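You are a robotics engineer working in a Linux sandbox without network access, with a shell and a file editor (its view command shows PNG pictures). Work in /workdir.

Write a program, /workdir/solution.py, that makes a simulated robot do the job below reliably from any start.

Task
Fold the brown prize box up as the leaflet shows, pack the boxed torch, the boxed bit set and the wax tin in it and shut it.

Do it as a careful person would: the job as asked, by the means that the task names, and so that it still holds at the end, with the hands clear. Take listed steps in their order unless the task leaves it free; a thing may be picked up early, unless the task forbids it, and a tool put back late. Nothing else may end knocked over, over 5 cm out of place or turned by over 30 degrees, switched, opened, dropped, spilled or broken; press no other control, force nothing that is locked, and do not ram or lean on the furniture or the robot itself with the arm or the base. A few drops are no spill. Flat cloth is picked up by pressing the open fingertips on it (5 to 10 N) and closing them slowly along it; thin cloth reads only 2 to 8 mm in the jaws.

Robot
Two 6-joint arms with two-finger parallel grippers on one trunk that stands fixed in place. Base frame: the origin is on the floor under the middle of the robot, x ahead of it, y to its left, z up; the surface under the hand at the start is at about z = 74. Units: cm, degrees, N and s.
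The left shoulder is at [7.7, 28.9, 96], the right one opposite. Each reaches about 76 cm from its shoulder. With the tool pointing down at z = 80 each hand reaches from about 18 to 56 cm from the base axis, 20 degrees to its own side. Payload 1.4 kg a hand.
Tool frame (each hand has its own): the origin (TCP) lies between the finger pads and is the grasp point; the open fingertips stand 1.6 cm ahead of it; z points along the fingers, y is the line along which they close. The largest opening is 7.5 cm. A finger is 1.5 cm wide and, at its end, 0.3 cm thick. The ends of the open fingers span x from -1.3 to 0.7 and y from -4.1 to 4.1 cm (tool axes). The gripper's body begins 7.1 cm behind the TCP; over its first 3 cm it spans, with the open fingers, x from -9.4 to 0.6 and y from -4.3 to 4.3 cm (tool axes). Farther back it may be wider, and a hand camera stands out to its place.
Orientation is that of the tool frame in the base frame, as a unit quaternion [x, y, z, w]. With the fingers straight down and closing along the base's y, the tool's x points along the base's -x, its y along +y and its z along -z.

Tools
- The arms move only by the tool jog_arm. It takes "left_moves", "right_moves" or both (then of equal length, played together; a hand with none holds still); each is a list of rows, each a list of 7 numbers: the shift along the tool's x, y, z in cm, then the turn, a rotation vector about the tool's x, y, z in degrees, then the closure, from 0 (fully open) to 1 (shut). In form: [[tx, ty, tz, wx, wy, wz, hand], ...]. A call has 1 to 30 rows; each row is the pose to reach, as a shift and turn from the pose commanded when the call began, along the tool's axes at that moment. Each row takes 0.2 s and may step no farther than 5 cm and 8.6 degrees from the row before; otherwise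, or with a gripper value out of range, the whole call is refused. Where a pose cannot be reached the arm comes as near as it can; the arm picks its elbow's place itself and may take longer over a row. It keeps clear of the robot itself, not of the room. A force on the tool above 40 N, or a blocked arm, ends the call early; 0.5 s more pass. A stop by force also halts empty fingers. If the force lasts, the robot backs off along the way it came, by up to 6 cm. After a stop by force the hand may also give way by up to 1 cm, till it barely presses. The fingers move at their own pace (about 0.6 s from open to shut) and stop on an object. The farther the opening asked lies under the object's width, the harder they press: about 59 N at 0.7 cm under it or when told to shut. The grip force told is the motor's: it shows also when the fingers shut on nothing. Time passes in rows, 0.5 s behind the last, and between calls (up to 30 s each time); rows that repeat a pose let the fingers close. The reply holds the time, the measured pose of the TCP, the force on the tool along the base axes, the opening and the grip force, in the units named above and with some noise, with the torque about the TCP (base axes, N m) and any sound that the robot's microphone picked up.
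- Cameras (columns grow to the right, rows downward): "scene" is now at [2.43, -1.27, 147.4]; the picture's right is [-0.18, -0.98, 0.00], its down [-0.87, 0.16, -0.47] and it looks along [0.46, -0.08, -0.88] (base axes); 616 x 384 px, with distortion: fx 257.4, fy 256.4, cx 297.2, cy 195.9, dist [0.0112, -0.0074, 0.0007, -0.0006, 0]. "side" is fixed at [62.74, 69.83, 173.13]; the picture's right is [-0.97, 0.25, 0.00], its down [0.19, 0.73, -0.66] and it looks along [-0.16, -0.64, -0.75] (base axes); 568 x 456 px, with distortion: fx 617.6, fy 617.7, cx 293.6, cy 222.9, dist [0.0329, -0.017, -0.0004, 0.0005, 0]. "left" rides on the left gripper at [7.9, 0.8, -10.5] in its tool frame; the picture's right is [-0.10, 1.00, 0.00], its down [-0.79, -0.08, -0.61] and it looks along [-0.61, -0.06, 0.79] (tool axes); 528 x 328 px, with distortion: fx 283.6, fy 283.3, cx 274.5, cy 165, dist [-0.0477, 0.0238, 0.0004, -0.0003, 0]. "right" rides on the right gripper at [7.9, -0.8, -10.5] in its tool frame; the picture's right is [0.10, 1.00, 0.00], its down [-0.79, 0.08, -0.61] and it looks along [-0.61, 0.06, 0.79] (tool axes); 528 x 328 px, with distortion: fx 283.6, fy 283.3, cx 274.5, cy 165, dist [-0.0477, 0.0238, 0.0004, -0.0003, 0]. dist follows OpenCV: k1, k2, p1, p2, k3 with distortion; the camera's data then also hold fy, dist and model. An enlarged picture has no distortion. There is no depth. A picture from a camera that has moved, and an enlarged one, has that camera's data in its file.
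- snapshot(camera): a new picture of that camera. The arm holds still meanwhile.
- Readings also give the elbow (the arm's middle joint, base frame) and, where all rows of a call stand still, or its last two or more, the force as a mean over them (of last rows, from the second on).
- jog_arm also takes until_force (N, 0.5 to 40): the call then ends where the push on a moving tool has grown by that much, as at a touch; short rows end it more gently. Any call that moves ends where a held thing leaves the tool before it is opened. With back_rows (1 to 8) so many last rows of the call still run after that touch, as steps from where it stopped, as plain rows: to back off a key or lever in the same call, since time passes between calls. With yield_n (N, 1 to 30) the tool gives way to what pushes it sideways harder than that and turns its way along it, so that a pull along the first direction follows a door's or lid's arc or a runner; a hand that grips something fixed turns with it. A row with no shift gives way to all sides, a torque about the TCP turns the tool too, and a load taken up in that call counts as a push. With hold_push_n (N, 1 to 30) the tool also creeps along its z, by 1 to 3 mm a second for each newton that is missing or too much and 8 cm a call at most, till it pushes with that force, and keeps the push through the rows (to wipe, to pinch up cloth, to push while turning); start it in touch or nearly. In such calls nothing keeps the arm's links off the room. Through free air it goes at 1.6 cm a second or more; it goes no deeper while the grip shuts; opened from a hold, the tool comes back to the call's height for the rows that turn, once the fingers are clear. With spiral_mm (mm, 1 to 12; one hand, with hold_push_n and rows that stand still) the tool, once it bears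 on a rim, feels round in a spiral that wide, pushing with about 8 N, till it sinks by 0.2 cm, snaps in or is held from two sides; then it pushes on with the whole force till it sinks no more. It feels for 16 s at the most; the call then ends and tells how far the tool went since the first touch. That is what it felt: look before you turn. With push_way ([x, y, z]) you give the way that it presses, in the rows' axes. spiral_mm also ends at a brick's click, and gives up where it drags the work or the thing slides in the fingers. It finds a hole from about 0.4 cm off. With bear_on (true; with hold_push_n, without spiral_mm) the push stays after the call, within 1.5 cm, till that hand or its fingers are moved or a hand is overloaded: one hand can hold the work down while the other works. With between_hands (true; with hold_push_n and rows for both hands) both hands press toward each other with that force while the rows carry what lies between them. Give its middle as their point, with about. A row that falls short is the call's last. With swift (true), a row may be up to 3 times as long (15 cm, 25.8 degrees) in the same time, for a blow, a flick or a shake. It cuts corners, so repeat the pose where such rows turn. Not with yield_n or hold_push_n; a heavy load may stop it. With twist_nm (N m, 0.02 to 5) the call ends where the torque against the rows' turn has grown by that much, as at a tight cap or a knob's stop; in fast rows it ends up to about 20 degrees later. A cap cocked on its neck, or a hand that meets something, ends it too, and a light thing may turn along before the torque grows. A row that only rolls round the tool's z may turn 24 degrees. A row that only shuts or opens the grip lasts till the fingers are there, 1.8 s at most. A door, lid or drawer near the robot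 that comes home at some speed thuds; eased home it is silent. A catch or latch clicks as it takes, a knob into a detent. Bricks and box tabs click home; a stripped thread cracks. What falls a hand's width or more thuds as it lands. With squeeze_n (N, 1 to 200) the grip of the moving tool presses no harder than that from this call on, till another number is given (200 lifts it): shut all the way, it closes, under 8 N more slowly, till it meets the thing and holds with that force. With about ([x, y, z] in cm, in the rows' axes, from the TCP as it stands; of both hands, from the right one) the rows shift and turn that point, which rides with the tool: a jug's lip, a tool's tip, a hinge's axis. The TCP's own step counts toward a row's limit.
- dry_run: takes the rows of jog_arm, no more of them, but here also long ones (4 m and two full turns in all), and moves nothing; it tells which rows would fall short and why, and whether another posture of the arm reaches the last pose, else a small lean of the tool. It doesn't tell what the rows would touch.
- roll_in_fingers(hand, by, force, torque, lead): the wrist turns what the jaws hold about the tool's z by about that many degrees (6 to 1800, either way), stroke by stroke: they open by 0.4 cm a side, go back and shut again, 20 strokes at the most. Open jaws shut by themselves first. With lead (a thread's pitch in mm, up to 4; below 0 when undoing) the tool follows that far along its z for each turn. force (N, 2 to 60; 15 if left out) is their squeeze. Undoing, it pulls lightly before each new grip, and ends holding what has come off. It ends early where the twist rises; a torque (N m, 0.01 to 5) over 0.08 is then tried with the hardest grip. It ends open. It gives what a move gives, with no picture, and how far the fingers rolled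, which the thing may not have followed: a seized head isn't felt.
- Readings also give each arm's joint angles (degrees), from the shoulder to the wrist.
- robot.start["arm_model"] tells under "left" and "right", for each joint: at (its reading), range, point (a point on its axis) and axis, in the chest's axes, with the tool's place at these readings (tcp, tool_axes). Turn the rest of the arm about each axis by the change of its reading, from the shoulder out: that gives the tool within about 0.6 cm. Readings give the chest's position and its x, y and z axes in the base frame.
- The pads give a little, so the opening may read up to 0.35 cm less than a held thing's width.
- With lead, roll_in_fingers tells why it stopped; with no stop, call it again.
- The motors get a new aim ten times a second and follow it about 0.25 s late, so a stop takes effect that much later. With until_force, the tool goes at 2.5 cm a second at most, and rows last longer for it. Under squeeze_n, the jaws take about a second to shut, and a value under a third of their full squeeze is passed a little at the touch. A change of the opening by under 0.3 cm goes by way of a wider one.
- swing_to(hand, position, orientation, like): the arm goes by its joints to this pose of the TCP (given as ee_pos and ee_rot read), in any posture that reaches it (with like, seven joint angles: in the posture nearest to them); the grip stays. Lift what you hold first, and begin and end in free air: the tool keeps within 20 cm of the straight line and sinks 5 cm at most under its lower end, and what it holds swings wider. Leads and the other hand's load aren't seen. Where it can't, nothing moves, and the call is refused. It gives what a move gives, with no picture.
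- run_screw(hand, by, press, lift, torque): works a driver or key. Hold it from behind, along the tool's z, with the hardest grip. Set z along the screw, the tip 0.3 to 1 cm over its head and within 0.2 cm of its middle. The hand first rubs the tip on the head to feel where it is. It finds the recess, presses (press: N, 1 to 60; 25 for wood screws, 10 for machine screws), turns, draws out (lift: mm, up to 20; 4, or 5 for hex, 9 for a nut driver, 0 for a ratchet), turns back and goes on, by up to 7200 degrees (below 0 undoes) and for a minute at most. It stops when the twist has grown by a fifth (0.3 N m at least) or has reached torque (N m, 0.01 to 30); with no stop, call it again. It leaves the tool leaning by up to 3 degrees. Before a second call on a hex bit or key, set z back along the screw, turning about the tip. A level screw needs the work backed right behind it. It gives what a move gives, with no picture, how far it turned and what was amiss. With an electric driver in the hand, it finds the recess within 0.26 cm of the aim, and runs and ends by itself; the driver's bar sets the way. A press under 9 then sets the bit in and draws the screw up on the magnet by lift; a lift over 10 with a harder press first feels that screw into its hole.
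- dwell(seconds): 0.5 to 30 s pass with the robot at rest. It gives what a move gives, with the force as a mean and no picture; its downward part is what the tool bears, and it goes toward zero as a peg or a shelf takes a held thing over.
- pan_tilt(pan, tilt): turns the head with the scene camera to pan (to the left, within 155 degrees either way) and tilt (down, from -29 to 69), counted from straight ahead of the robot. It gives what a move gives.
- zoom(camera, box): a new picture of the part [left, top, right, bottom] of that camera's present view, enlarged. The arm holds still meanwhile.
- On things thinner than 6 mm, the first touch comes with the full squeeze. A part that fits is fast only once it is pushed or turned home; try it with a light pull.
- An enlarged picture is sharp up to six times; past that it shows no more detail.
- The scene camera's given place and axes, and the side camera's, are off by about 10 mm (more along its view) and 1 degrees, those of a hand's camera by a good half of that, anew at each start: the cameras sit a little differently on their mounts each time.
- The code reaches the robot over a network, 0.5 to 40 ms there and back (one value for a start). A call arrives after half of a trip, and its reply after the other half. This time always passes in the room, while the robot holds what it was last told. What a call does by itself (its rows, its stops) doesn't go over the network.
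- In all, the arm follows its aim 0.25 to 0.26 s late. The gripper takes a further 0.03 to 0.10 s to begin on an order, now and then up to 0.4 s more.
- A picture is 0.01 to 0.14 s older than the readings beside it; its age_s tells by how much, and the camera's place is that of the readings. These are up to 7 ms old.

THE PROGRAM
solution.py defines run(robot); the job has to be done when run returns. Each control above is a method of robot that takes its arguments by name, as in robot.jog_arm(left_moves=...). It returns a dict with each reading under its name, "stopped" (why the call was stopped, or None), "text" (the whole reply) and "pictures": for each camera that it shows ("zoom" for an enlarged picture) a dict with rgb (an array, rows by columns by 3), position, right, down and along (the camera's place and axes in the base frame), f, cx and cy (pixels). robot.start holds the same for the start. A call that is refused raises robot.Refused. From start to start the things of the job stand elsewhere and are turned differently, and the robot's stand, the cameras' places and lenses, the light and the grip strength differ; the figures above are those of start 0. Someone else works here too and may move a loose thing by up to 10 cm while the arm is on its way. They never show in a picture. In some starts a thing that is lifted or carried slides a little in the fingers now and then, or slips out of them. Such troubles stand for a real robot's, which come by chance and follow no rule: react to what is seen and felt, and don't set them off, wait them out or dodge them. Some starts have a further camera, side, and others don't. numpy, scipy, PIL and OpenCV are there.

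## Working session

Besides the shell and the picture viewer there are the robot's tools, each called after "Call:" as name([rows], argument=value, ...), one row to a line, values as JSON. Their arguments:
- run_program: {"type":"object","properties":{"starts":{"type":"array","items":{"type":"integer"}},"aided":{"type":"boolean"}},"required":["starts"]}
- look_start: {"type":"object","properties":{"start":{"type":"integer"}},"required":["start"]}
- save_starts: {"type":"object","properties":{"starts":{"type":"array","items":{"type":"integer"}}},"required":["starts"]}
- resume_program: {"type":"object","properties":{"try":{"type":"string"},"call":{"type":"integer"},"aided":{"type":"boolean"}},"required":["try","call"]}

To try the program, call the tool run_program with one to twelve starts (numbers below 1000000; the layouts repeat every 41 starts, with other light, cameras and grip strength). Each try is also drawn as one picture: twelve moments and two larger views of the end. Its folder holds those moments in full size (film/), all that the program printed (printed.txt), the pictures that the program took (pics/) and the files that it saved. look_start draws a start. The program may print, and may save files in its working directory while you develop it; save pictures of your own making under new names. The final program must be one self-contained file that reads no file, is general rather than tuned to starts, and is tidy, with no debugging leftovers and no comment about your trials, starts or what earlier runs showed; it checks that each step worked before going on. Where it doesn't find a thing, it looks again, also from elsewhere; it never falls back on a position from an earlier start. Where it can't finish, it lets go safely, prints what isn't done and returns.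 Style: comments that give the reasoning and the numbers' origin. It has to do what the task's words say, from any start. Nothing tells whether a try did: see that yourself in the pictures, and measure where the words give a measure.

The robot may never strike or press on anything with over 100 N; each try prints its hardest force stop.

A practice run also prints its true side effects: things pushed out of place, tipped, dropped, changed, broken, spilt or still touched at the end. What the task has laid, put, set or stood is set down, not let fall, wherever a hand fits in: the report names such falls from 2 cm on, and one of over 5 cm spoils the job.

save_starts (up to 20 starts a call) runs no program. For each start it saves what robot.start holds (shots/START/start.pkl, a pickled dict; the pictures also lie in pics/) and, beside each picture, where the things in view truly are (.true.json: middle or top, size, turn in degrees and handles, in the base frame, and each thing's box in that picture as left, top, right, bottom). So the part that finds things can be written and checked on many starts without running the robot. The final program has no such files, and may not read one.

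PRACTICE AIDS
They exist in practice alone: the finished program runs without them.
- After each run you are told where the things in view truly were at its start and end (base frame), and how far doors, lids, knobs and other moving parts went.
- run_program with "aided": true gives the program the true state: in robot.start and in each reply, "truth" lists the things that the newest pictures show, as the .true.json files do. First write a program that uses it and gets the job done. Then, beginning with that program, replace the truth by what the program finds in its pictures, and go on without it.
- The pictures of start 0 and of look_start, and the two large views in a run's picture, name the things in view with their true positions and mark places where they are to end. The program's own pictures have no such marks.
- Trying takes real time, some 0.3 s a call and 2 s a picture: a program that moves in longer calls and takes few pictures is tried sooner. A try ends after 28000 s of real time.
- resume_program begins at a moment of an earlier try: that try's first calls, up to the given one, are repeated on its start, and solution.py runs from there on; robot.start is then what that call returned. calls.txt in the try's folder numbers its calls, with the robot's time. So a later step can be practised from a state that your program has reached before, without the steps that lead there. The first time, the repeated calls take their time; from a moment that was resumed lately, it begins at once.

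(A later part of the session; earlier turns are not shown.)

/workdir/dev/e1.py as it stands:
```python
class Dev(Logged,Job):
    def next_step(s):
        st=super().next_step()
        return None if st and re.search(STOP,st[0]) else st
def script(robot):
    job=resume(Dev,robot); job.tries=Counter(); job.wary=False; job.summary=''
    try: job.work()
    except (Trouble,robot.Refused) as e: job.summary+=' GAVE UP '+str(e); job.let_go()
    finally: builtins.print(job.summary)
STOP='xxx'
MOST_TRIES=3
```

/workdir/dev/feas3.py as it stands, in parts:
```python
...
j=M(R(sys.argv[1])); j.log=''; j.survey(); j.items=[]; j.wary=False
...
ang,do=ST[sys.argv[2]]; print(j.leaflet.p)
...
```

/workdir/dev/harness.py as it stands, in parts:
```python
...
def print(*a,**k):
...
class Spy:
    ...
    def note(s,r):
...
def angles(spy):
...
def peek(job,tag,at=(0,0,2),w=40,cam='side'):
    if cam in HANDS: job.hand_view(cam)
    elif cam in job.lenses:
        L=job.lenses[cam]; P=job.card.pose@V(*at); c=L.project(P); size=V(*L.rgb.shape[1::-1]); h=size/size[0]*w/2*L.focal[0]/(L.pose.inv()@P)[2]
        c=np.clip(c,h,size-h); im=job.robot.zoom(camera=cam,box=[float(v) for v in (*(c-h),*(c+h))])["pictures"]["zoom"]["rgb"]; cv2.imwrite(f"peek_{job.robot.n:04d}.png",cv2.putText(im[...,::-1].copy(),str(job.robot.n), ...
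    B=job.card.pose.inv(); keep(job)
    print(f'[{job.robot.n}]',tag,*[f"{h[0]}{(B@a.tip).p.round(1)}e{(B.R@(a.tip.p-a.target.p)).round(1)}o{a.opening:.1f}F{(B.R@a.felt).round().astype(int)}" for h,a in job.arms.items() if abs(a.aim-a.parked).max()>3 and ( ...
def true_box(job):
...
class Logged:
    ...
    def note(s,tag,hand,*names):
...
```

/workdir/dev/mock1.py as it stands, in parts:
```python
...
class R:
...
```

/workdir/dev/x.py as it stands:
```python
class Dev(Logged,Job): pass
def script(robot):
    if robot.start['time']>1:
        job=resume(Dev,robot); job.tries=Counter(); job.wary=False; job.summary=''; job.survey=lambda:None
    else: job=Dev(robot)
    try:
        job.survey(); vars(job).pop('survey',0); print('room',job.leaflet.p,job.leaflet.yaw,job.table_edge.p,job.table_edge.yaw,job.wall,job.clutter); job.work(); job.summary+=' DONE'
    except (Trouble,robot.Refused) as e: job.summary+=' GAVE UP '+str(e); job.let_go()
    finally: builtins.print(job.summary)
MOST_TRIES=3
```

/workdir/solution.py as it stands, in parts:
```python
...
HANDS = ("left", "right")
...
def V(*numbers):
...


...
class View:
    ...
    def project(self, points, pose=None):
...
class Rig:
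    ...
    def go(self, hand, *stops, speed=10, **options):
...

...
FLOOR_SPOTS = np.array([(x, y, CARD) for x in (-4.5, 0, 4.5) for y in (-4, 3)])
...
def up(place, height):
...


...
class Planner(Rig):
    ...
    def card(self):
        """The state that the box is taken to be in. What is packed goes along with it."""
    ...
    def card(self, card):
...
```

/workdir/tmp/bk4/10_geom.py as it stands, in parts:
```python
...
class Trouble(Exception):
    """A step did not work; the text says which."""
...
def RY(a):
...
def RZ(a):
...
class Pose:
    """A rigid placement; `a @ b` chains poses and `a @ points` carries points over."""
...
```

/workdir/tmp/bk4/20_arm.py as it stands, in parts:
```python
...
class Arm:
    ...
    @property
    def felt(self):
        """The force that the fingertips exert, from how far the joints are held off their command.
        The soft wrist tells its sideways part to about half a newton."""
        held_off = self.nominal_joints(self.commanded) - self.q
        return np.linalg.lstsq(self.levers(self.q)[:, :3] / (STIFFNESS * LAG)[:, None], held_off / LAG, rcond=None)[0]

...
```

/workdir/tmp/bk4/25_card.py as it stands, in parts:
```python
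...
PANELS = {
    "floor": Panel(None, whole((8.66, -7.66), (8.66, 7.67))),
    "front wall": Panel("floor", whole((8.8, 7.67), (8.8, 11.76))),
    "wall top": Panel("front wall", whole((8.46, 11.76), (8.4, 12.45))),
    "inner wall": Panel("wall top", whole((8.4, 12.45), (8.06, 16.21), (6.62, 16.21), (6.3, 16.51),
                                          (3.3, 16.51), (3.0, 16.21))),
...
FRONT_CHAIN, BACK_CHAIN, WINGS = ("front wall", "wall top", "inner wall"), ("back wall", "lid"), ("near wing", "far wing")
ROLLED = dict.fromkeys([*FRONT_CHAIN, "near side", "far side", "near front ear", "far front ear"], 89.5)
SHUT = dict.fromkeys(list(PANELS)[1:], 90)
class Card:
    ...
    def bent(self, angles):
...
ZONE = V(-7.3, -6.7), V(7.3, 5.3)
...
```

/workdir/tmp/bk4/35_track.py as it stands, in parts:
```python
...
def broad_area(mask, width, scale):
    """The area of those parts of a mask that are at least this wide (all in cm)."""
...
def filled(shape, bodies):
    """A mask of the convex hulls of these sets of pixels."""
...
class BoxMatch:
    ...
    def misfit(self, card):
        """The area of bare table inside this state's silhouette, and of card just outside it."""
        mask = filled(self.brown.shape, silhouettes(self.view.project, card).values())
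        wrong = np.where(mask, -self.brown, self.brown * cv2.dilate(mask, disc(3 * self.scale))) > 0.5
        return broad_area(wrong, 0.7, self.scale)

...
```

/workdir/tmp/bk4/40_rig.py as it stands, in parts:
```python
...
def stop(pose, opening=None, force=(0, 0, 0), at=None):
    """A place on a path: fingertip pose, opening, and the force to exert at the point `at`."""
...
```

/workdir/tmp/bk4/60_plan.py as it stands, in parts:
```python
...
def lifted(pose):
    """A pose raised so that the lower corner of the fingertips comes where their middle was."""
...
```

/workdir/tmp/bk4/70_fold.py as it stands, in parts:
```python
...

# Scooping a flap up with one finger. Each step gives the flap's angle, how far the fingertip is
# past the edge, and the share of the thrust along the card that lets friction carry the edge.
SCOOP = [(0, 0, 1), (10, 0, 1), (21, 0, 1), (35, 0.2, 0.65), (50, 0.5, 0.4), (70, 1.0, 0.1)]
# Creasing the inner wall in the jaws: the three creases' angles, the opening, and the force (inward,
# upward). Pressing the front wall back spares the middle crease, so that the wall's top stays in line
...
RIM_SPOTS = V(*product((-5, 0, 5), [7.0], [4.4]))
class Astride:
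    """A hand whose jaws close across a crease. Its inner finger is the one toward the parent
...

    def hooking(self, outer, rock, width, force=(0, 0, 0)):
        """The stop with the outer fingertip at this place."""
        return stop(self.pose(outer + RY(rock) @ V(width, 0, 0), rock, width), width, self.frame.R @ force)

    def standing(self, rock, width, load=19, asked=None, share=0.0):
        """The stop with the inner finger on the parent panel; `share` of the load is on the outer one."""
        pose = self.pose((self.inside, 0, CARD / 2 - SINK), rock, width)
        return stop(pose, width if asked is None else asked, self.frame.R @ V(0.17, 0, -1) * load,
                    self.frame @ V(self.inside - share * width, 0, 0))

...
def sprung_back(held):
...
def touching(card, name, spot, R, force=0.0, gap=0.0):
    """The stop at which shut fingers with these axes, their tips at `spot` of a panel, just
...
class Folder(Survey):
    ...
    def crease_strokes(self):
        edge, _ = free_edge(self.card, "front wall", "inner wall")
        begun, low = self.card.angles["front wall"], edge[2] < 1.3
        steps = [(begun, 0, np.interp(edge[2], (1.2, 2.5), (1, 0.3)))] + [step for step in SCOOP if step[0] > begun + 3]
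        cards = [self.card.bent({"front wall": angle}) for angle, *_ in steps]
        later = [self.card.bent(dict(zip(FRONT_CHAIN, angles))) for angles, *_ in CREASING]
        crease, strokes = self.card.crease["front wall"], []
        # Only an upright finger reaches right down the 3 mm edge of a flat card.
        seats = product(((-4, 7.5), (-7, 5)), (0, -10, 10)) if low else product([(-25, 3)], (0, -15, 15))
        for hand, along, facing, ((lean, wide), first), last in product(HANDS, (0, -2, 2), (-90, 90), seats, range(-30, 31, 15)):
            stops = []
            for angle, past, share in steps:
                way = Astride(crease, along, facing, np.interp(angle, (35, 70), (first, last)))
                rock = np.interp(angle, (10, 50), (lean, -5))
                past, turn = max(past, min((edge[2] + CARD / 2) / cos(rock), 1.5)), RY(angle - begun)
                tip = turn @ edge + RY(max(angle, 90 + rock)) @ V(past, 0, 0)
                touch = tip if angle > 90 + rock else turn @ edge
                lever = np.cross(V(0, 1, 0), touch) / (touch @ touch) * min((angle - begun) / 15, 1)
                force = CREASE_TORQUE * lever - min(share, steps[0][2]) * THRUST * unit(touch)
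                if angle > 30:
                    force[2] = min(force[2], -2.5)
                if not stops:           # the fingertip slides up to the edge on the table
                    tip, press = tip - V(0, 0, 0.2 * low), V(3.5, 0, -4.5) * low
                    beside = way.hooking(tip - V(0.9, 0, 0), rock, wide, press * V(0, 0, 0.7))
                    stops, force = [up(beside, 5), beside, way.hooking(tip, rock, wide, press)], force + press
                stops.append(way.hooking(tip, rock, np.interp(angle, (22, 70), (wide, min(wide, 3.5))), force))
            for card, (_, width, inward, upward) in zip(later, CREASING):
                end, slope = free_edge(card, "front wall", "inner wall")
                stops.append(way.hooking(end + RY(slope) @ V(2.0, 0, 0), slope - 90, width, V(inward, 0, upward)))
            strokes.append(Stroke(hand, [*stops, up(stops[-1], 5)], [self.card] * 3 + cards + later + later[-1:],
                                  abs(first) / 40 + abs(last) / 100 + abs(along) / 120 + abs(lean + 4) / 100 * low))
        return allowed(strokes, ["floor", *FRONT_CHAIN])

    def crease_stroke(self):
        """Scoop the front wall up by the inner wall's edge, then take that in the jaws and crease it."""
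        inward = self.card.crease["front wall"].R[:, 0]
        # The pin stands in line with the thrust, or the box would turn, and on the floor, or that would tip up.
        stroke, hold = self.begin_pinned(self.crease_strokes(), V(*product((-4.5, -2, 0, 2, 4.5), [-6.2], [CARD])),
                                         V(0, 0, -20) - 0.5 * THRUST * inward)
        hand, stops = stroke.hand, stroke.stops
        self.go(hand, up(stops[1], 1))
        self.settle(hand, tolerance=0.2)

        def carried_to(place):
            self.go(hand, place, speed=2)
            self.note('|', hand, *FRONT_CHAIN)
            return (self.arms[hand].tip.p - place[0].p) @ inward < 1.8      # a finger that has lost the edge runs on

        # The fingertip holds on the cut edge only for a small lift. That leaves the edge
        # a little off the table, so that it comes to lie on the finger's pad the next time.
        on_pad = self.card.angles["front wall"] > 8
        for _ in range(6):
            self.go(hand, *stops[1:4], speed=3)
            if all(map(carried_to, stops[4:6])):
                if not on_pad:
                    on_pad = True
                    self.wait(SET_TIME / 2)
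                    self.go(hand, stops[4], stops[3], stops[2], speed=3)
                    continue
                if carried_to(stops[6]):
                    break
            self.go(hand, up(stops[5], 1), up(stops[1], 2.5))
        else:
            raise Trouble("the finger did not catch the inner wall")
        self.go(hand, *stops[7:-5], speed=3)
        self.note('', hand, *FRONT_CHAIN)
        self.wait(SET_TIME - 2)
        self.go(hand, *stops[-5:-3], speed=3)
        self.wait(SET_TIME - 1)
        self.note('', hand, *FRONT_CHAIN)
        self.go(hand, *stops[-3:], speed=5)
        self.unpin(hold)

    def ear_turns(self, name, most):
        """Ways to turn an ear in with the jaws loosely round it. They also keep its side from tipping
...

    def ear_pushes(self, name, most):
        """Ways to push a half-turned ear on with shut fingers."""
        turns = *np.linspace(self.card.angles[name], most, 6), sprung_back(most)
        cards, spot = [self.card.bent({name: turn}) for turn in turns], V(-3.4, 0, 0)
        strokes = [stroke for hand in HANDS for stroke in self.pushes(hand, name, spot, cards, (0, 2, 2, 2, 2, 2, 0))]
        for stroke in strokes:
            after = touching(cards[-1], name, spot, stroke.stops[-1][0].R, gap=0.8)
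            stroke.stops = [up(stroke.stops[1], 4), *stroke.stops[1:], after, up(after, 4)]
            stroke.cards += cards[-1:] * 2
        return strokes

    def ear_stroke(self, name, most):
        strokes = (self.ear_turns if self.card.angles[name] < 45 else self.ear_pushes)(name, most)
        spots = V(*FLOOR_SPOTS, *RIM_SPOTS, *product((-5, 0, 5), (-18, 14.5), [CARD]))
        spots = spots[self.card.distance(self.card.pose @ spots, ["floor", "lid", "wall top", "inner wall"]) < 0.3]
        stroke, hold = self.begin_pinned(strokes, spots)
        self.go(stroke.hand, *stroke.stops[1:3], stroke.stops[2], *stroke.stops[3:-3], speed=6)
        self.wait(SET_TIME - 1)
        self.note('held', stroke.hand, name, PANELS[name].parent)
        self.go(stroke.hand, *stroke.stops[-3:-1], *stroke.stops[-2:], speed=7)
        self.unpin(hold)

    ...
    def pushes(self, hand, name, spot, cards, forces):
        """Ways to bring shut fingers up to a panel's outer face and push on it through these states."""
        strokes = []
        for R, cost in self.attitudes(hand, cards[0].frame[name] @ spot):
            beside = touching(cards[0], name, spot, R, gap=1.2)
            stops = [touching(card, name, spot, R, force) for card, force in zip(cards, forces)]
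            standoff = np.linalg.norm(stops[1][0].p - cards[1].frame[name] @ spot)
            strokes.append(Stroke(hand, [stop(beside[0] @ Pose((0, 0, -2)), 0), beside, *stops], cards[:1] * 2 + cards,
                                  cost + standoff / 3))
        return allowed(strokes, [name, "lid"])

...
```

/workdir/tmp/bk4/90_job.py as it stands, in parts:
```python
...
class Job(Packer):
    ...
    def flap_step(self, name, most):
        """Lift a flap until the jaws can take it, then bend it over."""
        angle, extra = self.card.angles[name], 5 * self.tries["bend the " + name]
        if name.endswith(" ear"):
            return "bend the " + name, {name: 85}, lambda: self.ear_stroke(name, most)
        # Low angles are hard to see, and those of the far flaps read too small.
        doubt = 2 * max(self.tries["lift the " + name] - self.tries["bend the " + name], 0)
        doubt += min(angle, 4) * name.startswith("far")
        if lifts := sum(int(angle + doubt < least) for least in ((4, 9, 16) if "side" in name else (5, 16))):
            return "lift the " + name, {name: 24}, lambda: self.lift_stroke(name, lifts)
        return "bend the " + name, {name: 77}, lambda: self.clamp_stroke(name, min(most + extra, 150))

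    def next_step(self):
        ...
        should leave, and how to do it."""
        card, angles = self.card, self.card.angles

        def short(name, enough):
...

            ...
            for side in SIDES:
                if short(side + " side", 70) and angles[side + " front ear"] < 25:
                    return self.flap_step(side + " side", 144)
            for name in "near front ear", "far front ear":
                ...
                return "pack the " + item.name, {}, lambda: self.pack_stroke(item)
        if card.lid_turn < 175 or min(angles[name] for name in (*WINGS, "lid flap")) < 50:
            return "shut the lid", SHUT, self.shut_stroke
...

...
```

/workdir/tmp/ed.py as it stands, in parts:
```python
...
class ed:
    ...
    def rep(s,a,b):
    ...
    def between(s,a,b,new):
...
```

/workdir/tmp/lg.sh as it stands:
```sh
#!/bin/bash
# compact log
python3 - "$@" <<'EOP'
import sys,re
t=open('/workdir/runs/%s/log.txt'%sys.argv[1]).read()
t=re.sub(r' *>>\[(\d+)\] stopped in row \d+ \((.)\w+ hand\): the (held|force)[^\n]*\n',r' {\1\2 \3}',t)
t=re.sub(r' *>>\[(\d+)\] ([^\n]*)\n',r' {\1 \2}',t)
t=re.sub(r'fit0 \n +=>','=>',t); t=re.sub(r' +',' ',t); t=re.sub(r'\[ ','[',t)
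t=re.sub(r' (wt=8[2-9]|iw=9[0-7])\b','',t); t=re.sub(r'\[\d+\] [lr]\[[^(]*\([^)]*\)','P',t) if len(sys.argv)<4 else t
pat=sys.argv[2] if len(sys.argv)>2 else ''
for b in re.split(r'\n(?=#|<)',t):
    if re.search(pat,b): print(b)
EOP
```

```bash
cd /workdir && cat > tmp/p1.py <<'EOF'
from ed import ed
with ed('src/70_fold.py') as f:
    f.rep("SCOOP = [(0, 0, 1), (10, 0, 1), (21, 0, 1), (35, 0.2, 0.65), (50, 0.5, 0.4), (70, 1.0, 0.1)]",
          "SCOOP = [(0, 0, 1), (10, 0, 1), (21, 0, 1), (32, 0, 1.1), (42, 0.3, 0.7), (54, 0.6, 0.4), (70, 1.0, 0.1)]")
    f.rep("if step[0] > begun + 3]","if step[0] > min(begun, 50) + 3]")
    f.rep("""        for _ in range(6):
            self.go(hand, *stops[1:4], speed=3)
            if all(map(carried_to, stops[4:6])):""","""        for _ in range(8):
            self.go(hand, *stops[1:4], speed=3)
            if all(map(carried_to, stops[4:7])):""")
    f.rep("self.go(hand, stops[4], stops[3], stops[2], speed=3)","self.go(hand, *stops[5:1:-1], speed=3)")
    f.rep("if carried_to(stops[6]):","if carried_to(stops[7]):")
    f.between("    def ear_pushes(","        spots = V(*FLOOR_SPOTS, *RIM_SPOTS",'''    def flap_pushes(self, name, most):
        """Ways to push a half-folded side or ear on with shut fingers. An ear is pushed low down,
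        where that tips its side the least."""
        turns = *np.linspace(self.card.angles[name], most, 6), sprung_back(most)
        cards, force = [self.card.bent({name: turn}) for turn in turns], 1.2 if name in EARS else 3.5
        spot = V(-3.4, -0.9 * self.card.frame[name].R[2, 1], 0) if name in EARS else V(-3, 0, 0)
        strokes = [stroke for hand in HANDS for stroke in self.pushes(hand, name, spot, cards, (0, *[force] * 5, 0))]
        for stroke in strokes:
            after = touching(cards[-1], name, spot, stroke.stops[-1][0].R, gap=0.8)
            stroke.stops = [up(stroke.stops[1], 4), *stroke.stops[1:], after, up(after, 4)]
            stroke.cards += cards[-1:] * 2
        return strokes

    def turn_stroke(self, name, most):
        """Turn a flap well past upright while the other hand pins the box, and let the fold set."""
        strokes = self.ear_turns(name, most) if self.card.angles[name] < 45 else self.flap_pushes(name, most - 2)
''')
    f.rep("standoff = np.linalg.norm(stops[1][0].p - cards[1].frame[name] @ spot)",
          "standoff = max(np.linalg.norm(place[0].p - card.frame[name] @ spot) for place, card in zip(stops[1:], cards[1:]))")
with ed('src/25_card.py') as f:
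    f.rep("ROLLED = ","EARS = [name for name in PANELS if name.endswith(\" ear\")]\nROLLED = ")
with ed('src/90_job.py') as f:
    f.rep('''        if name.endswith(" ear"):
            return "bend the " + name, {name: 85}, lambda: self.ear_stroke(name, most)''','''        if name in EARS or "side" in name and angle >= 45:
            return "bend the " + name, {name: 85}, lambda: self.turn_stroke(name, most)''')
    f.rep('''short(side + " side", 70) and''','''short(side + " side", 82) and''')
    f.rep("card.lid_turn < 175","card.lid_turn < 172")
with ed('src/35_track.py') as f:
    f.rep('''        """The area of bare table inside this state's silhouette, and of card just outside it."""
''','''        """The area of bare table inside this state's silhouette, and of card just outside it.
        Where packed things may show, any colour will do."""
''')
    f.rep("        return broad_area(wrong, 0.7, self.scale)","""        contents = filled(mask.shape, [self.view.project(card.pose @ V(*product(*zip(*ZONE), (0, 3))))])
        return broad_area(wrong & (contents == 0), 0.7, self.scale)""")
with ed('src/20_arm.py') as f:
    print(f.s[f.s.find('    def felt')-60:f.s.find('    def felt')+400])
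EOF
PYTHONPATH=tmp python tmp/p1.py
cat > build.sh <<'EOF'
#!/bin/bash
# usage: build.sh [dev script]   (no argument: final program)
cd /workdir
if [ -z "$1" ]; then cat src/*.py | grep -vE '^\s*self\.(note[a-z_]*|peek)\(' > solution.py; else cat src/*.py dev/harness.py $1 > solution.py; fi
EOF
cat dev/feas3.py | head -50; cat dev/mock1.py | head -30
```

```text
ss(axes, tcp @ TIP.p - origins), axes] / 100

    @property
    def felt(self):
        """The force that the fingertips exert, from how far the joints are held off their command.
        The soft wrist tells its sideways part to about half a newton."""
        held_off = self.nominal_joints(self.commanded) - self.q
        return np.linalg.lstsq(self.levers(self.q)[:, :3] / (STIFFNESS * LAG)[:, None], held_off / LAG, rcond=None)[0]

    def strain(self, q
"""score map of a step over box poses: feas3.py START STEP"""
import sys;sys.path.insert(0,'/workdir/dev')
from mock1 import *
j=M(R(sys.argv[1])); j.log=''; j.survey(); j.items=[]; j.wary=False
U={n:78 for n in ('near side','far side','near front ear','far front ear')}; RB={**U,**ROLLED,'near back ear':78,'far back ear':78}; W={**RB,'near wing':70,'far wing':70,'lid flap':77}
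S2={'near side':80,'far side':80}
ST=dict(ffe2=({**S2,'near front ear':83,'far front ear':58},lambda:j.ear_stroke('far front ear',148)),fbe2=({**ROLLED,'near back ear':83,'far back ear':58},lambda:j.ear_stroke('far back ear',150)),nfe=(S2,lambda:j.ear_stroke('near front ear',148)),ffe=({**S2,'near front ear':83},lambda:j.ear_stroke('far front ear',148)),nbe=(ROLLED,lambda:j.ear_stroke('near back ear',150)),fbe=({**ROLLED,'near back ear':83},lambda:j.ear_stroke('far back ear',150)),roll=({**U,'front wall':46,'wall top':4,'inner wall':46},j.front_stroke),crease=(U,j.crease_stroke),ns=({'near side':19},lambda:j.clamp_stroke('near side',142)),fs=({'near side':77,'far side':19},lambda:j.clamp_stroke('far side',142)),
  shut=({**W,'back wall':48,'lid':7},j.shut_stroke),back=({**W,'back wall':18,'lid':4},j.back_stroke),nw=({**RB,'near wing':18},lambda:j.clamp_stroke('near wing',135)))
ang,do=ST[sys.argv[2]]; print(j.leaflet.p)
for y,yaw in eval(sys.argv[4]):
    out=[]
    for x in eval(sys.argv[3]):
        for a in j.arms.values(): a.aim=a.q=a.parked.copy(); a.push=np.zeros(6)
        j.card=Card(on_table(x,y,yaw),ang); j.log=''
        try: do()
        except Trouble as e: j.log+='!'+str(e).split()[-3 if 'free' in str(e) else 3]
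        out.append('%-12s'%j.log)
    print('%4d%4d'%(y,yaw),*out,flush=True)
import sys;sys.path.insert(0,'/workdir/dev')
from off import *
import time
class R:
    class Refused(Exception): pass
    def __init__(s,n):
        s.start=pickle.load(open(f'/workdir/shots/{n}/start.pkl','rb')); s.all=[t for f in glob.glob(f'/workdir/shots/{n}/pics/*.true.json') for t in json.load(open(f))['things']]; s.truth={t['name']:t for t in s.all}
class M(Job):
    T=0
    def play(s,paths,**k):
        if min(joint_margin(q) for path in paths.values() for q, *_ in path) < 1.0: raise Trouble("a pose is out of reach")
        for h,p in paths.items(): a=s.arms[h]; a.aim=a.q=p[-1][0]; a.asked_opening=p[-1][1]; a.opening=max(p[-1][1],3); a.push=p[-1][2]
        s.T+=0.5+0.2*max(map(len,paths.values())); s.clicked=True
    def wait(s,t): s.T+=t
    def nothing(s,*a,**k): pass
    peek=note=settle=realign=note_grip=nothing
    def dry_run(s,rows): return []
    def noted(s,b):
        if not s.rehearsing: s.log+='%s%d'%(b[1].hand[0],round(b[0]*10))
    def note_trouble(s,e): s.log+='!'+str(e)[:12].replace(' ','_')
    def note_step(s,what,goal=None): s.wary=False; s.log+=' '+('(%.0f,%.0f,%.0f)'%(*goal.p[:2],goal.yaw) if goal else what[:2]+''.join(w[0] for w in what.split()[2:]).upper())
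    def hand_view(s,h): return s.lenses[h]
    def pack_stroke(s,item):
        k=s.carry_stroke(item,s.places_for(item)); s.approach({k.hand:k.stops[0]}); s.go(k.hand,*k.stops[1:],k.stops[-2])
        P=k.stops[-1][0]@k.detail[0].inv()@item.pose; item.pose=Pose(P.p,RZ(P.yaw)); item.packed=True
    def observe(s,*g): s.rest(*HANDS)
    def survey(s):
        s.run({hand: s.through(hand, [arm.parked], FULL_OPENING) for hand, arm in s.arms.items()})
        s.card=Card(true_box(s)); s.fix=Pose(); s.items=[i.at(None) for i in ITEMS]; true_items(s)
        B=[t['centre'] for t in s.robot.all if t['name']=='steel ball'] or [(s.card.pose.p[0]-2,32)]; x=B[0][0]; C=s.card.corners
```

```bash
cd /workdir && cat > tmp/p2.py <<'EOF'
from ed import ed
with ed('src/20_arm.py') as f:
    f.between("    @property\n    def felt","    def strain","")
with ed('dev/harness.py') as f:
    f.rep("F{(B.R@a.felt).round().astype(int)}","")
with ed('dev/feas3.py') as f:
    f.rep("ear_stroke","turn_stroke")
    f.rep("ST=dict(","ST=dict(ns2=({'near side':72},lambda:j.turn_stroke('near side',147)),fs2=({'near side':80,'far side':72},lambda:j.turn_stroke('far side',147)),")
with ed('src/90_job.py') as f:
    f.rep('self.flap_step(side + " side", 144)','self.flap_step(side + " side", 146)')
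EOF
PYTHONPATH=tmp python tmp/p2.py; export OMP_NUM_THREADS=1; for s in ns2 ffe2; do python dev/feas3.py 16 $s "range(35,46,3)" "product([-10],(-8,0))"; done;  python dev/feas3.py 16 fbe2 "range(33,42,3)" "product([-7],(15,))"
sed -i "s/^STOP=.*/STOP='roll|raise'/" dev/e1.py; bash build.sh dev/e1.py
```

```text
[56.67  5.1  74.  ]
 -10  -8 r7           r8           r8           l8          
 -10   0 l7           r8           r8           l8          
[56.67  5.1  74.  ]
 -10  -8 l7           l7           l7           l7          
 -10   0 l7           l7           l7           l7          
[56.67  5.1  74.  ]
  -7  15 r7           r7           r7          
```

Call:
resume_program(try="076_start3", call=210, aided=true)

```text
start 3: the program ran to its end; ended at 491 s after 30 calls; force stops 0; side effects: none; picture: runs/077_start3/film.png
truly, at the start (base frame, cm): brown prize box middle [44.1, -9.5, 74.1], turned 164.0 degrees; boxed torch middle [60.5, 13.4, 75.3], turned -9.0 degrees; brown prize box inside top [44.1, -9.6, 74.3], turned 164.0 degrees; boxed bit set middle [48.6, 12.7, 75.0], turned 90.0 degrees; wax tin middle [38.0, 15.5, 75.0], turned -103.0 degrees; steel ball middle [42.3, 27.0, 75.9], turned -90.0 degrees; brown prize box right front ear middle [36.6, 3.0, 74.1], turned to -0.0 degrees (shut 90.0, open 0.0); steel ball middle [42.3, 31.0, 75.9], turned -90.0 degrees; teal cell middle [46.5, 28.8, 75.7], turned -90.0 degrees; brown prize box inner wall middle [48.1, 4.4, 74.1], turned to 0.0 degrees (shut 90.0, open 0.0); brown prize box wall top middle [47.5, 2.2, 74.1], turned to 0.0 degrees (shut 90.0, open 0.0); thumb nut middle [35.2, 34.5, 74.6], turned -90.0 degrees; steel ball middle [42.3, 35.0, 75.9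], turned -90.0 degrees; brown prize box front wall middle [46.8, -0.1, 74.1], turned to -0.0 degrees (shut 90.0, open 0.0); brown prize box right side middle [33.8, -6.5, 74.1], turned to 0.0 degrees (shut 90.0, open 0.0); brown prize box right back ear middle [31.2, -15.8, 74.1], turned to 0.0 degrees (shut 90.0, open 0.0)
truly, at the end (base frame, cm): brown prize box middle [35.6, -9.0, 74.1], turned 177.0 degrees; boxed torch middle [60.5, 13.4, 75.3], turned -9.0 degrees; brown prize box inside top [35.6, -9.2, 74.3], turned 177.0 degrees; boxed bit set middle [48.6, 12.7, 75.0], turned 90.0 degrees; wax tin middle [38.0, 15.5, 75.0], turned -103.0 degrees; thumb nut middle [35.2, 34.5, 74.6], turned -90.0 degrees; thumb nut middle [35.2, 40.5, 74.6], turned -90.0 degrees; brown prize box lid flap middle [34.2, -36.7, 74.2], turned to 0.3 degrees (shut 90.0, open 0.0); brown prize box right lid wing middle [24.9, -27.7, 74.2], turned to 0.4 degrees (shut 90.0, open 0.0); steel ball middle [42.3, 35.0, 75.9], turned -90.0 degrees; steel ball middle [42.3, 39.0, 75.9], turned -90.0 degrees; steel ball middle [42.3, 31.0, 75.9], turned -90.0 degrees; brown prize box lid middle [34.7, -27.9, 74.2], turned to -0.3 degrees (shut 90.0, open 0.0); steel ball middle [42.3, 27.0, 75.9], turned -90.0 degrees; brown prize box right back ear middle [25.8, -18.2, 76.1], turned to 0.1 degrees (shut 90.0, open 0.0); teal cell middle [46.5, 37.2, 75.7], turned -90.0 degrees
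truly, parts that move: brown prize box right front ear turns from 90 (shut) to 0 (open) degrees: -0 at the start, -0 to 144 on the way, 83 at the end; brown prize box inner wall turns from 90 (shut) to 0 (open) degrees: 0 at the start, -0.2 to 16.1 on the way, 4.8 at the end; brown prize box wall top turns from 90 (shut) to 0 (open) degrees: 0 at the start, -0.4 to 91.1 on the way, 51.3 at the end; brown prize box front wall turns from 90 (shut) to 0 (open) degrees: -0 at the start, -0.1 to 55.5 on the way, 23.5 at the end; brown prize box right side turns from 90 (shut) to 0 (open) degrees: 0 at the start, 0 to 125.2 on the way, 70.4 at the end; brown prize box right back ear turns from 90 (shut) to 0 (open) degrees: 0 at the start, 0 to 0.1 on the way, 0.1 at the end; brown prize box lid flap turns from 90 (shut) to 0 (open) degrees: 0 at the start, 0 to 0.3 on the way, 0.3 at the end; brown prize box right lid wing turns from 90 (shut) to 0 (open) degrees: 0 at the start, 0 to 0.4 on the way, 0.4 at the end
 crIW
end call 240 t 489.7 cpu 8
```

```bash
cd /workdir && bash tmp/lg.sh 077_start3 | cut -c1-900; ls runs/077_start3 runs/077_start3/film | head -50 | tr '\n' ' '
```

```text
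resumed 076_start3 210
#210 crease inner wall <0.32 l[-2 13]z[0 1] r[4 -6]z[2 -6]> |:4,2,2e0.2,-0.4 |:9,9,8e0.3,-0.3 |:1,-0,-0e5.2,0.8 |:4,2,2e0.2,-0.5 |:9,9,8e0.2,-0.4 |:14,14,12e0.1,-0.8 |:4,2,2e0.3,-0.4 |:9,10,9e0.3,-0.3 |:14,15,14e0.3,-0.5 |:16,32,16e0.6,-0.4 :55,39,12e-1.5,0.0 :10,91,15e0.6,-0.4 fit1 
 => [240 490s] (37.4,-9.6,-3.5) fw=30 wt=6 iw=49 T (37.1,-9.6,-2.9) fw=24 wt=51 iw=5 ns=70 nfe=83 fs=72 ffe=87 

runs/077_start3: calls.txt film film.png index.pkl log.txt pics printed.txt solution.py states.pkl view_0239.pkl view_0240.pkl  runs/077_start3/film: 00_0s.png 01_33s.png 02_59s.png 03_81s.png 04_117s.png 05_148s.png 06_188s.png 07_240s.png 08_300s.png 09_358s.png 10_423s.png 11_491s.png 
```

```bash
cd /workdir && grep -n "^def tool" -A8 src/10_geom.py && cat > tmp/p3.py <<'EOF'
from ed import ed
with ed('src/70_fold.py') as f:
    f.between("# Scooping a flap up","# Creasing the inner",'''# Scooping the front wall up with one finger. Each step gives the wall's angle, how far the fingertip is past
# the edge, the share of the thrust along the card that lets friction carry the edge, and the finger's twist.
# A fingertip holds on the cut edge only up to some 25 degrees, so it walks under it before that: twisted to
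# bear on one corner, it tilts the other corner down, and then twists over onto that one.
SCOOP = [(0, 0, 1, 5), (9, 0, 1, 5), (17, 0.3, 1, 5), (20, 0.3, 0.9, -6), (35, 0.4, 0.6, -4), (50, 0.6, 0.4, 0), (70, 1.0, 0.1, 0)]
''')
    f.between("    def hooking(","    def standing(",'''    def hooking(self, outer, rock, width, force=(0, 0, 0), twist=0):
        """The stop with the outer fingertip at this place."""
        pose = self.frame @ Pose(outer, RZ(twist) @ RY(rock)) @ Pose((width / 2, 0, 0), self.axes)
        return stop(lifted(pose), width, self.frame.R @ force)

''')
    f.rep("steps = [(begun, 0, np.interp(edge[2], (1.2, 2.5), (1, 0.3)))] + [step for step in SCOOP if step[0] > min(begun, 50) + 3]",
          "steps = [(begun, 0, np.interp(edge[2], (1.2, 2.5), (1, 0.3)), 5)]\n        steps += [step for step in SCOOP if step[0] > min(begun, 50) + 3]")
    f.rep("seats = product(((-4, 7.5), (-7, 5)), (0, -10, 10)) if low else product([(-25, 3)], (0, -15, 15))",
          "seats = product(((-4, 7.5), (-7, 5)), (-22, 22, -14, 14)) if low else product([(-25, 3)], (0, -15, 15))")
    f.rep("""            for angle, past, share in steps:
                way = Astride(crease, along, facing, np.interp(angle, (35, 70), (first, last)))
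                rock = np.interp(angle, (10, 50), (lean, -5))
""","""            for angle, past, share, twist in steps:
                way = Astride(crease, along, facing, np.interp(angle, (9, 17, 35, 70), (0 if low else first, first, first, last)))
                rock, twist = np.interp(angle, (10, 50), (lean, -5)), twist * np.sign(first)
""")
    f.rep("press * V(0, 0, 0.7))","press * V(0, 0, 0.7), twist)")
    f.rep("way.hooking(tip, rock, wide, press)]","way.hooking(tip, rock, wide, press, twist)]")
    f.rep("(wide, min(wide, 3.5))), force))","(wide, min(wide, 3.5))), force, twist))")
    f.rep("abs(first) / 40 + abs(last) / 100","abs(abs(first) - 22 * low) / 60 + abs(last) / 100")
    f.between("        # The fingertip holds on the cut edge only for a small lift.","        else:\n            raise Trouble(\"the finger did not",'''        for _ in range(6):
            self.go(hand, *stops[1:4], speed=3)
            if all(map(carried_to, stops[4:8])):
                break
            self.go(hand, up(stops[5], 1), up(stops[1], 2.5))
''')
EOF
PYTHONPATH=tmp python tmp/p3.py; export OMP_NUM_THREADS=1; time python dev/feas3.py 16 crease "range(35,46,3)" "product([-10],(-8,0))"; python dev/why.py 16 crease 38 -10 -3 | tail -20
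```

```text
110:def tool(facing, lean=0, toward=0):
111-    """Axes of a hand that points down, with its camera side facing the bearing `facing`
112-    and its body leant over by `lean` toward the bearing `toward`."""
113-    return RZ(toward) @ RY(lean) @ RZ(facing - toward) @ np.diag([1.0, -1, -1])
114-
115-
116-def jacobian(function, x, step=1e-3):
117-    value = function(x)
118-    return value, np.array([(function(x + step * e) - value) / step for e in np.eye(len(x))]).T
[56.67  5.1  74.  ]
 -10  -8 l2           l4           l3           l2          
 -10   0 l2           l3           l2           l0          
[56.67  5.1  74.  ]
l 20 0.33 [0 1] [-5 -4] {}
l 30 0.46 [0 1] [-5 -4] {}
l 180 0.35 [0 1] [-5 -4] {}
l 190 0.48 [0 1] [-5 -4] {}
l 100 0.35 [0 1] [-5 -4] {}
r 340 0.35 [0 1] [-5 -4] {}
r 341 0.20 [0 1] [-3 -5] {}
r 342 0.05 [0 1] [ 0 -5] {}
r 350 0.48 [0 1] [-5 -4] {}
r 351 0.33 [0 1] [-3 -5] {}
real	0m39.239s
user	0m36.425s
sys	0m2.745s
```

```bash
cd /workdir && sed -i 's/abs(along) \/ 120 + abs(lean + 4) \/ 100 \* low))/abs(along) \/ 120 + abs(lean + 4) \/ 100 * low, (first, last, lean)))/' src/70_fold.py && sed -i 's/^        hand, stops = stroke.hand, stroke.stops$/&\n        self.note(stroke.detail, hand, "front wall")/' src/70_fold.py && bash build.sh dev/e1.py
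```

```text
(no output)
```

Call:
resume_program(try="076_start3", call=210, aided=true)

```text
start 3: the program ran to its end; ended at 471 s after 19 calls; force stops 0; side effects: none; picture: runs/078_start3/film.png
truly, at the start (base frame, cm): brown prize box middle [44.1, -9.5, 74.1], turned 164.0 degrees; boxed torch middle [60.5, 13.4, 75.3], turned -9.0 degrees; brown prize box inside top [44.1, -9.6, 74.3], turned 164.0 degrees; boxed bit set middle [48.6, 12.7, 75.0], turned 90.0 degrees; wax tin middle [38.0, 15.5, 75.0], turned -103.0 degrees; steel ball middle [42.3, 27.0, 75.9], turned -90.0 degrees; brown prize box right front ear middle [36.6, 3.0, 74.1], turned to -0.0 degrees (shut 90.0, open 0.0); steel ball middle [42.3, 31.0, 75.9], turned -90.0 degrees; teal cell middle [46.5, 28.8, 75.7], turned -90.0 degrees; brown prize box inner wall middle [48.1, 4.4, 74.1], turned to 0.0 degrees (shut 90.0, open 0.0); brown prize box wall top middle [47.5, 2.2, 74.1], turned to 0.0 degrees (shut 90.0, open 0.0); thumb nut middle [35.2, 34.5, 74.6], turned -90.0 degrees; steel ball middle [42.3, 35.0, 75.9], turned -90.0 degrees; brown prize box front wall middle [46.8, -0.1, 74.1], turned to -0.0 degrees (shut 90.0, open 0.0); brown prize box right side middle [33.8, -6.5, 74.1], turned to 0.0 degrees (shut 90.0, open 0.0); brown prize box right back ear middle [31.2, -15.8, 74.1], turned to 0.0 degrees (shut 90.0, open 0.0)
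truly, at the end (base frame, cm): brown prize box middle [35.6, -9.1, 74.1], turned 177.0 degrees; boxed torch middle [60.5, 13.4, 75.3], turned -9.0 degrees; brown prize box inside top [35.6, -9.2, 74.3], turned 177.0 degrees; boxed bit set middle [48.6, 12.7, 75.0], turned 90.0 degrees; wax tin middle [38.0, 15.5, 75.0], turned -103.0 degrees; thumb nut middle [35.2, 34.5, 74.6], turned -90.0 degrees; thumb nut middle [35.2, 40.5, 74.6], turned -90.0 degrees; brown prize box lid flap middle [34.2, -36.7, 74.2], turned to 0.3 degrees (shut 90.0, open 0.0); brown prize box right lid wing middle [24.9, -27.7, 74.2], turned to 0.4 degrees (shut 90.0, open 0.0); steel ball middle [42.3, 35.0, 75.9], turned -90.0 degrees; brown prize box lid middle [34.6, -28.0, 74.2], turned to -0.1 degrees (shut 90.0, open 0.0); steel ball middle [42.3, 39.0, 75.9], turned -90.0 degrees; steel ball middle [42.3, 31.0, 75.9], turned -90.0 degrees; steel ball middle [42.3, 27.0, 75.9], turned -90.0 degrees; brown prize box right back ear middle [25.8, -18.2, 76.1], turned to 0.1 degrees (shut 90.0, open 0.0); teal cell middle [46.5, 37.2, 75.7], turned -90.0 degrees
truly, parts that move: brown prize box right front ear turns from 90 (shut) to 0 (open) degrees: -0 at the start, -0 to 90.5 on the way, 83.1 at the end; brown prize box inner wall turns from 90 (shut) to 0 (open) degrees: 0 at the start, 0 to 80.8 on the way, 44.8 at the end; brown prize box wall top turns from 90 (shut) to 0 (open) degrees: 0 at the start, -0.2 to 13.3 on the way, 2.9 at the end; brown prize box front wall turns from 90 (shut) to 0 (open) degrees: -0 at the start, -0 to 89.9 on the way, 45 at the end; brown prize box right side turns from 90 (shut) to 0 (open) degrees: 0 at the start, 0 to 69.9 on the way, 69.9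 at the end; brown prize box right back ear turns from 90 (shut) to 0 (open) degrees: 0 at the start, 0 to 0.1 on the way, 0.1 at the end; brown prize box lid flap turns from 90 (shut) to 0 (open) degrees: 0.3 at the start, 0.3 to 0.3 on the way, 0.3 at the end; brown prize box right lid wing turns from 90 (shut) to 0 (open) degrees: 0.4 at the start, 0.4 to 0.4 on the way, 0.4 at the end
 crIW
end call 229 t 469.9 cpu 7
```

```bash
cd /workdir && bash tmp/lg.sh 078_start3 | cut -c1-900
```

```text
resumed 077_start3 210
#210 crease inner wall <0.32 l[-2 13]z[0 1] r[4 -6]z[2 -6]> (22, -30, -4):0e0.2,0.1 |:3,1,1e0.2,-0.6 |:10,9,8e0.6,0.3 |:11,11,10e0.5,0.3 |:15,13,12e-0.1,-1.0 :90,7,5e0.3,-0.1 :25,12,81e0.1,-0.4 => [229 470s] (37.4,-9.6,-3.6) fw=47 iw=48 T (37.1,-9.6,-3.0) fw=45 wt=3 iw=45 ns=70 nfe=83 fs=72 ffe=87 
```

```bash
cd /workdir && bash build.sh dev/x.py && mkdir -p tmp/bk5 && cp src/* tmp/bk5/
```

```text
(no output)
```

Call:
run_program(starts=[17,19], aided=true)

```text
start 17: the program ran to its end; ended at 995 s after 470 calls; force stops 1, the hardest at 40 N; side effects: none; picture: runs/079_start17/film.png
truly, at the start (base frame, cm): brown prize box middle [42.4, -6.5, 74.1], turned -178.0 degrees; boxed torch middle [66.4, 14.8, 75.3], turned -32.0 degrees; brown prize box inside top [42.4, -6.7, 74.3], turned -178.0 degrees; boxed bit set middle [41.6, 14.2, 75.0], turned 145.0 degrees; wax tin middle [51.8, 18.1, 75.0], turned 72.0 degrees; steel ball middle [42.3, 32.0, 75.9], turned -90.0 degrees; brown prize box right side middle [31.7, -7.0, 74.1], turned to 0.0 degrees (shut 90.0, open 0.0); steel ball middle [42.3, 36.0, 75.9], turned -90.0 degrees; brown prize box right back ear middle [32.1, -16.6, 74.1], turned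 to 0.0 degrees (shut 90.0, open 0.0); teal cell middle [46.5, 33.8, 75.7], turned -90.0 degrees; brown prize box right front ear middle [31.3, 2.9, 74.1], turned to -0.0 degrees (shut 90.0, open 0.0); thumb nut middle [35.2, 39.5, 74.6], turned -90.0 degrees; brown prize box inner wall middle [41.8, 7.9, 74.1], turned to 0.0 degrees (shut 90.0, open 0.0); steel ball middle [42.3, 40.0, 75.9], turned -90.0 degrees; brown prize box wall top middle [41.9, 5.6, 74.1], turned to 0.0 degrees (shut 90.0, open 0.0); brown prize box front wall middle [42.0, 3.2, 74.1], turned to -0.0 degrees (shut 90.0, open 0.0)
truly, at the end (base frame, cm): brown prize box middle [36.9, -6.4, 74.1], turned -167.0 degrees; boxed torch middle [66.4, 14.8, 75.3], turned -32.0 degrees; brown prize box inside top [36.9, -6.6, 74.3], turned -167.0 degrees; boxed bit set middle [41.6, 14.2, 75.0], turned 145.0 degrees; wax tin middle [51.8, 18.1, 75.0], turned 72.0 degrees; brown prize box lid flap middle [41.1, -25.2, 88.8], turned to 80.9 degrees (shut 90.0, open 0.0); brown prize box right lid wing middle [31.6, -22.5, 83.5], turned to 71.3 degrees (shut 90.0, open 0.0); brown prize box lid middle [40.2, -21.5, 82.3], turned to 3.2 degrees (shut 90.0, open 0.0); thumb nut middle [35.2, 39.5, 74.6], turned -90.0 degrees; thumb nut middle [35.2, 45.5, 74.6], turned -90.0 degrees; steel ball middle [42.3, 36.0, 75.9], turned -90.0 degrees; steel ball middle [42.3, 40.0, 75.9], turned -90.0 degrees; steel ball middle [42.3, 32.0, 75.9], turned -90.0 degrees; steel ball middle [42.3, 44.0, 75.9], turned -90.0 degrees; brown prize box right back ear middle [32.3, -15.1, 76.2], turned to 85.2 degrees (shut 90.0, open 0.0); brown prize box left lid wing middle [48.4, -18.7, 83.5], turned to 76.8 degrees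 (shut 90.0, open 0.0)
truly, parts that move: brown prize box right side turns from 90 (shut) to 0 (open) degrees: 0 at the start, 0 to 136.7 on the way, 89.3 at the end; brown prize box right back ear turns from 90 (shut) to 0 (open) degrees: 0 at the start, -3.2 to 146.2 on the way, 85.2 at the end; brown prize box right front ear turns from 90 (shut) to 0 (open) degrees: -0 at the start, -3 to 144.4 on the way, 89.5 at the end; brown prize box inner wall turns from 90 (shut) to 0 (open) degrees: 0 at the start, 0 to 125.9 on the way, 95.2 at the end; brown prize box wall top turns from 90 (shut) to 0 (open) degrees: 0 at the start, -0.3 to 85.9 on the way, 83.7 at the end; brown prize box front wall turns from 90 (shut) to 0 (open) degrees: -0 at the start, -0.1 to 90.9 on the way, 89.3 at the end; brown prize box right lid wing turns from 90 (shut) to 0 (open) degrees: 0 at the start, 0 to 125.2 on the way, 71.3 at the end; brown prize box lid flap turns from 90 (shut) to 0 (open) degrees: 0 at the start, 0 to 140.6 on the way, 80.9 at the end
 mo liNS beNS!T beNS beNS liFS beFS beNFE beFFE beFFE crIW roFW mo beNBE beFBE beFBE liNW beNW liFW beFW liLF beLF liL raBW paBT!N paBT!N paBT!N paBT!N paBT!N paBT!N GAVE UP could not pack the boxed torch: no hand can get there
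end call 470 t 934.5 cpu 136

start 19: the program ran to its end; ended at 538 s after 271 calls; force stops 1, the hardest at 40 N; side effects: none; picture: runs/079_start19/film.png
truly, at the start (base frame, cm): brown prize box middle [35.8, -17.9, 74.1], turned 159.0 degrees; boxed torch middle [53.9, 16.6, 75.3], turned -37.0 degrees; brown prize box inside top [35.7, -18.0, 74.3], turned 159.0 degrees; boxed bit set middle [41.5, 9.3, 75.0], turned 51.0 degrees; wax tin middle [32.8, 5.8, 75.0], turned -38.0 degrees; steel ball middle [37.3, 27.0, 75.9], turned -90.0 degrees; teal cell middle [41.5, 28.8, 75.7], turned -90.0 degrees; steel ball middle [37.3, 31.0, 75.9], turned -90.0 degrees; brown prize box right side middle [25.8, -14.1, 74.1], turned to 0.0 degrees (shut 90.0, open 0.0); brown prize box right front ear middle [29.2, -4.9, 74.1], turned to -0.0 degrees (shut 90.0, open 0.0); brown prize box front wall middle [39.2, -8.8, 74.1], turned to -0.0 degrees (shut 90.0, open 0.0); brown prize box wall top middle [40.0, -6.5, 74.1], turned to -0.0 degrees (shut 90.0, open 0.0); steel ball middle [37.3, 35.0, 75.9], turned -90.0 degrees; brown prize box inner wall middle [40.9, -4.3, 74.1], turned to 0.0 degrees (shut 90.0, open 0.0); thumb nut middle [30.2, 34.5, 74.6], turned -90.0 degrees; control board middle [46.4, 33.0, 76.8], turned -90.0 degrees
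truly, at the end (base frame, cm): brown prize box middle [35.3, -16.6, 74.1], turned 178.0 degrees; boxed torch middle [53.9, 16.6, 75.3], turned -37.0 degrees; brown prize box inside top [35.3, -16.8, 74.3], turned 178.0 degrees; boxed bit set middle [41.5, 9.3, 75.0], turned 51.0 degrees; wax tin middle [32.8, 5.8, 75.0], turned -38.0 degrees; thumb nut middle [30.2, 34.5, 74.6], turned -90.0 degrees; brown prize box right back ear middle [25.8, -25.9, 76.1], turned to -1.1 degrees (shut 90.0, open 0.0); brown prize box right lid wing middle [24.7, -35.4, 74.2], turned to 0.4 degrees (shut 90.0, open 0.0); thumb nut middle [30.2, 40.5, 74.6], turned -90.0 degrees; steel ball middle [37.3, 35.0, 75.9], turned -90.0 degrees; steel ball middle [37.3, 39.0, 75.9], turned -90.0 degrees; steel ball middle [37.3, 31.0, 75.9], turned -90.0 degrees; brown prize box lid middle [34.5, -35.5, 74.2], turned to -0.0 degrees (shut 90.0, open 0.0); steel ball middle [37.3, 27.0, 75.9], turned -90.0 degrees; brown prize box lid flap middle [34.1, -44.3, 74.2], turned to 0.4 degrees (shut 90.0, open 0.0); teal cell middle [41.5, 37.2, 75.7], turned -90.0 degrees
truly, parts that move: brown prize box right side turns from 90 (shut) to 0 (open) degrees: 0 at the start, 0 to 136.3 on the way, 78 at the end; brown prize box right front ear turns from 90 (shut) to 0 (open) degrees: -0 at the start, -2.5 to 144.1 on the way, 82.9 at the end; brown prize box front wall turns from 90 (shut) to 0 (open) degrees: -0 at the start, -0.1 to 4.3 on the way, 0.1 at the end; brown prize box wall top turns from 90 (shut) to 0 (open) degrees: -0 at the start, -0.3 to 2.4 on the way, 0.7 at the end; brown prize box inner wall turns from 90 (shut) to 0 (open) degrees: 0 at the start, 0 to 1.8 on the way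, 0.8 at the end; brown prize box lid turns from 90 (shut) to 0 (open) degrees: -0 at the start, -0.3 to 0.4 on the way, -0 at the end; brown prize box right lid wing turns from 90 (shut) to 0 (open) degrees: 0 at the start, 0 to 0.4 on the way, 0.4 at the end; brown prize box lid flap turns from 90 (shut) to 0 (open) degrees: 0 at the start, 0 to 0.4 on the way, 0.4 at the end
 mo liNS mo beNS liFS beFS beNFE beFFE beFFE crIW!T crIW!T crIW!T GAVE UP could not crease the inner wall: a move was stopped (stopped in row 8 (left hand): the arm was blocked (hand on something outside); the commanded pose is now the measured one)
end call 271 t 536.7 cpu 51
```

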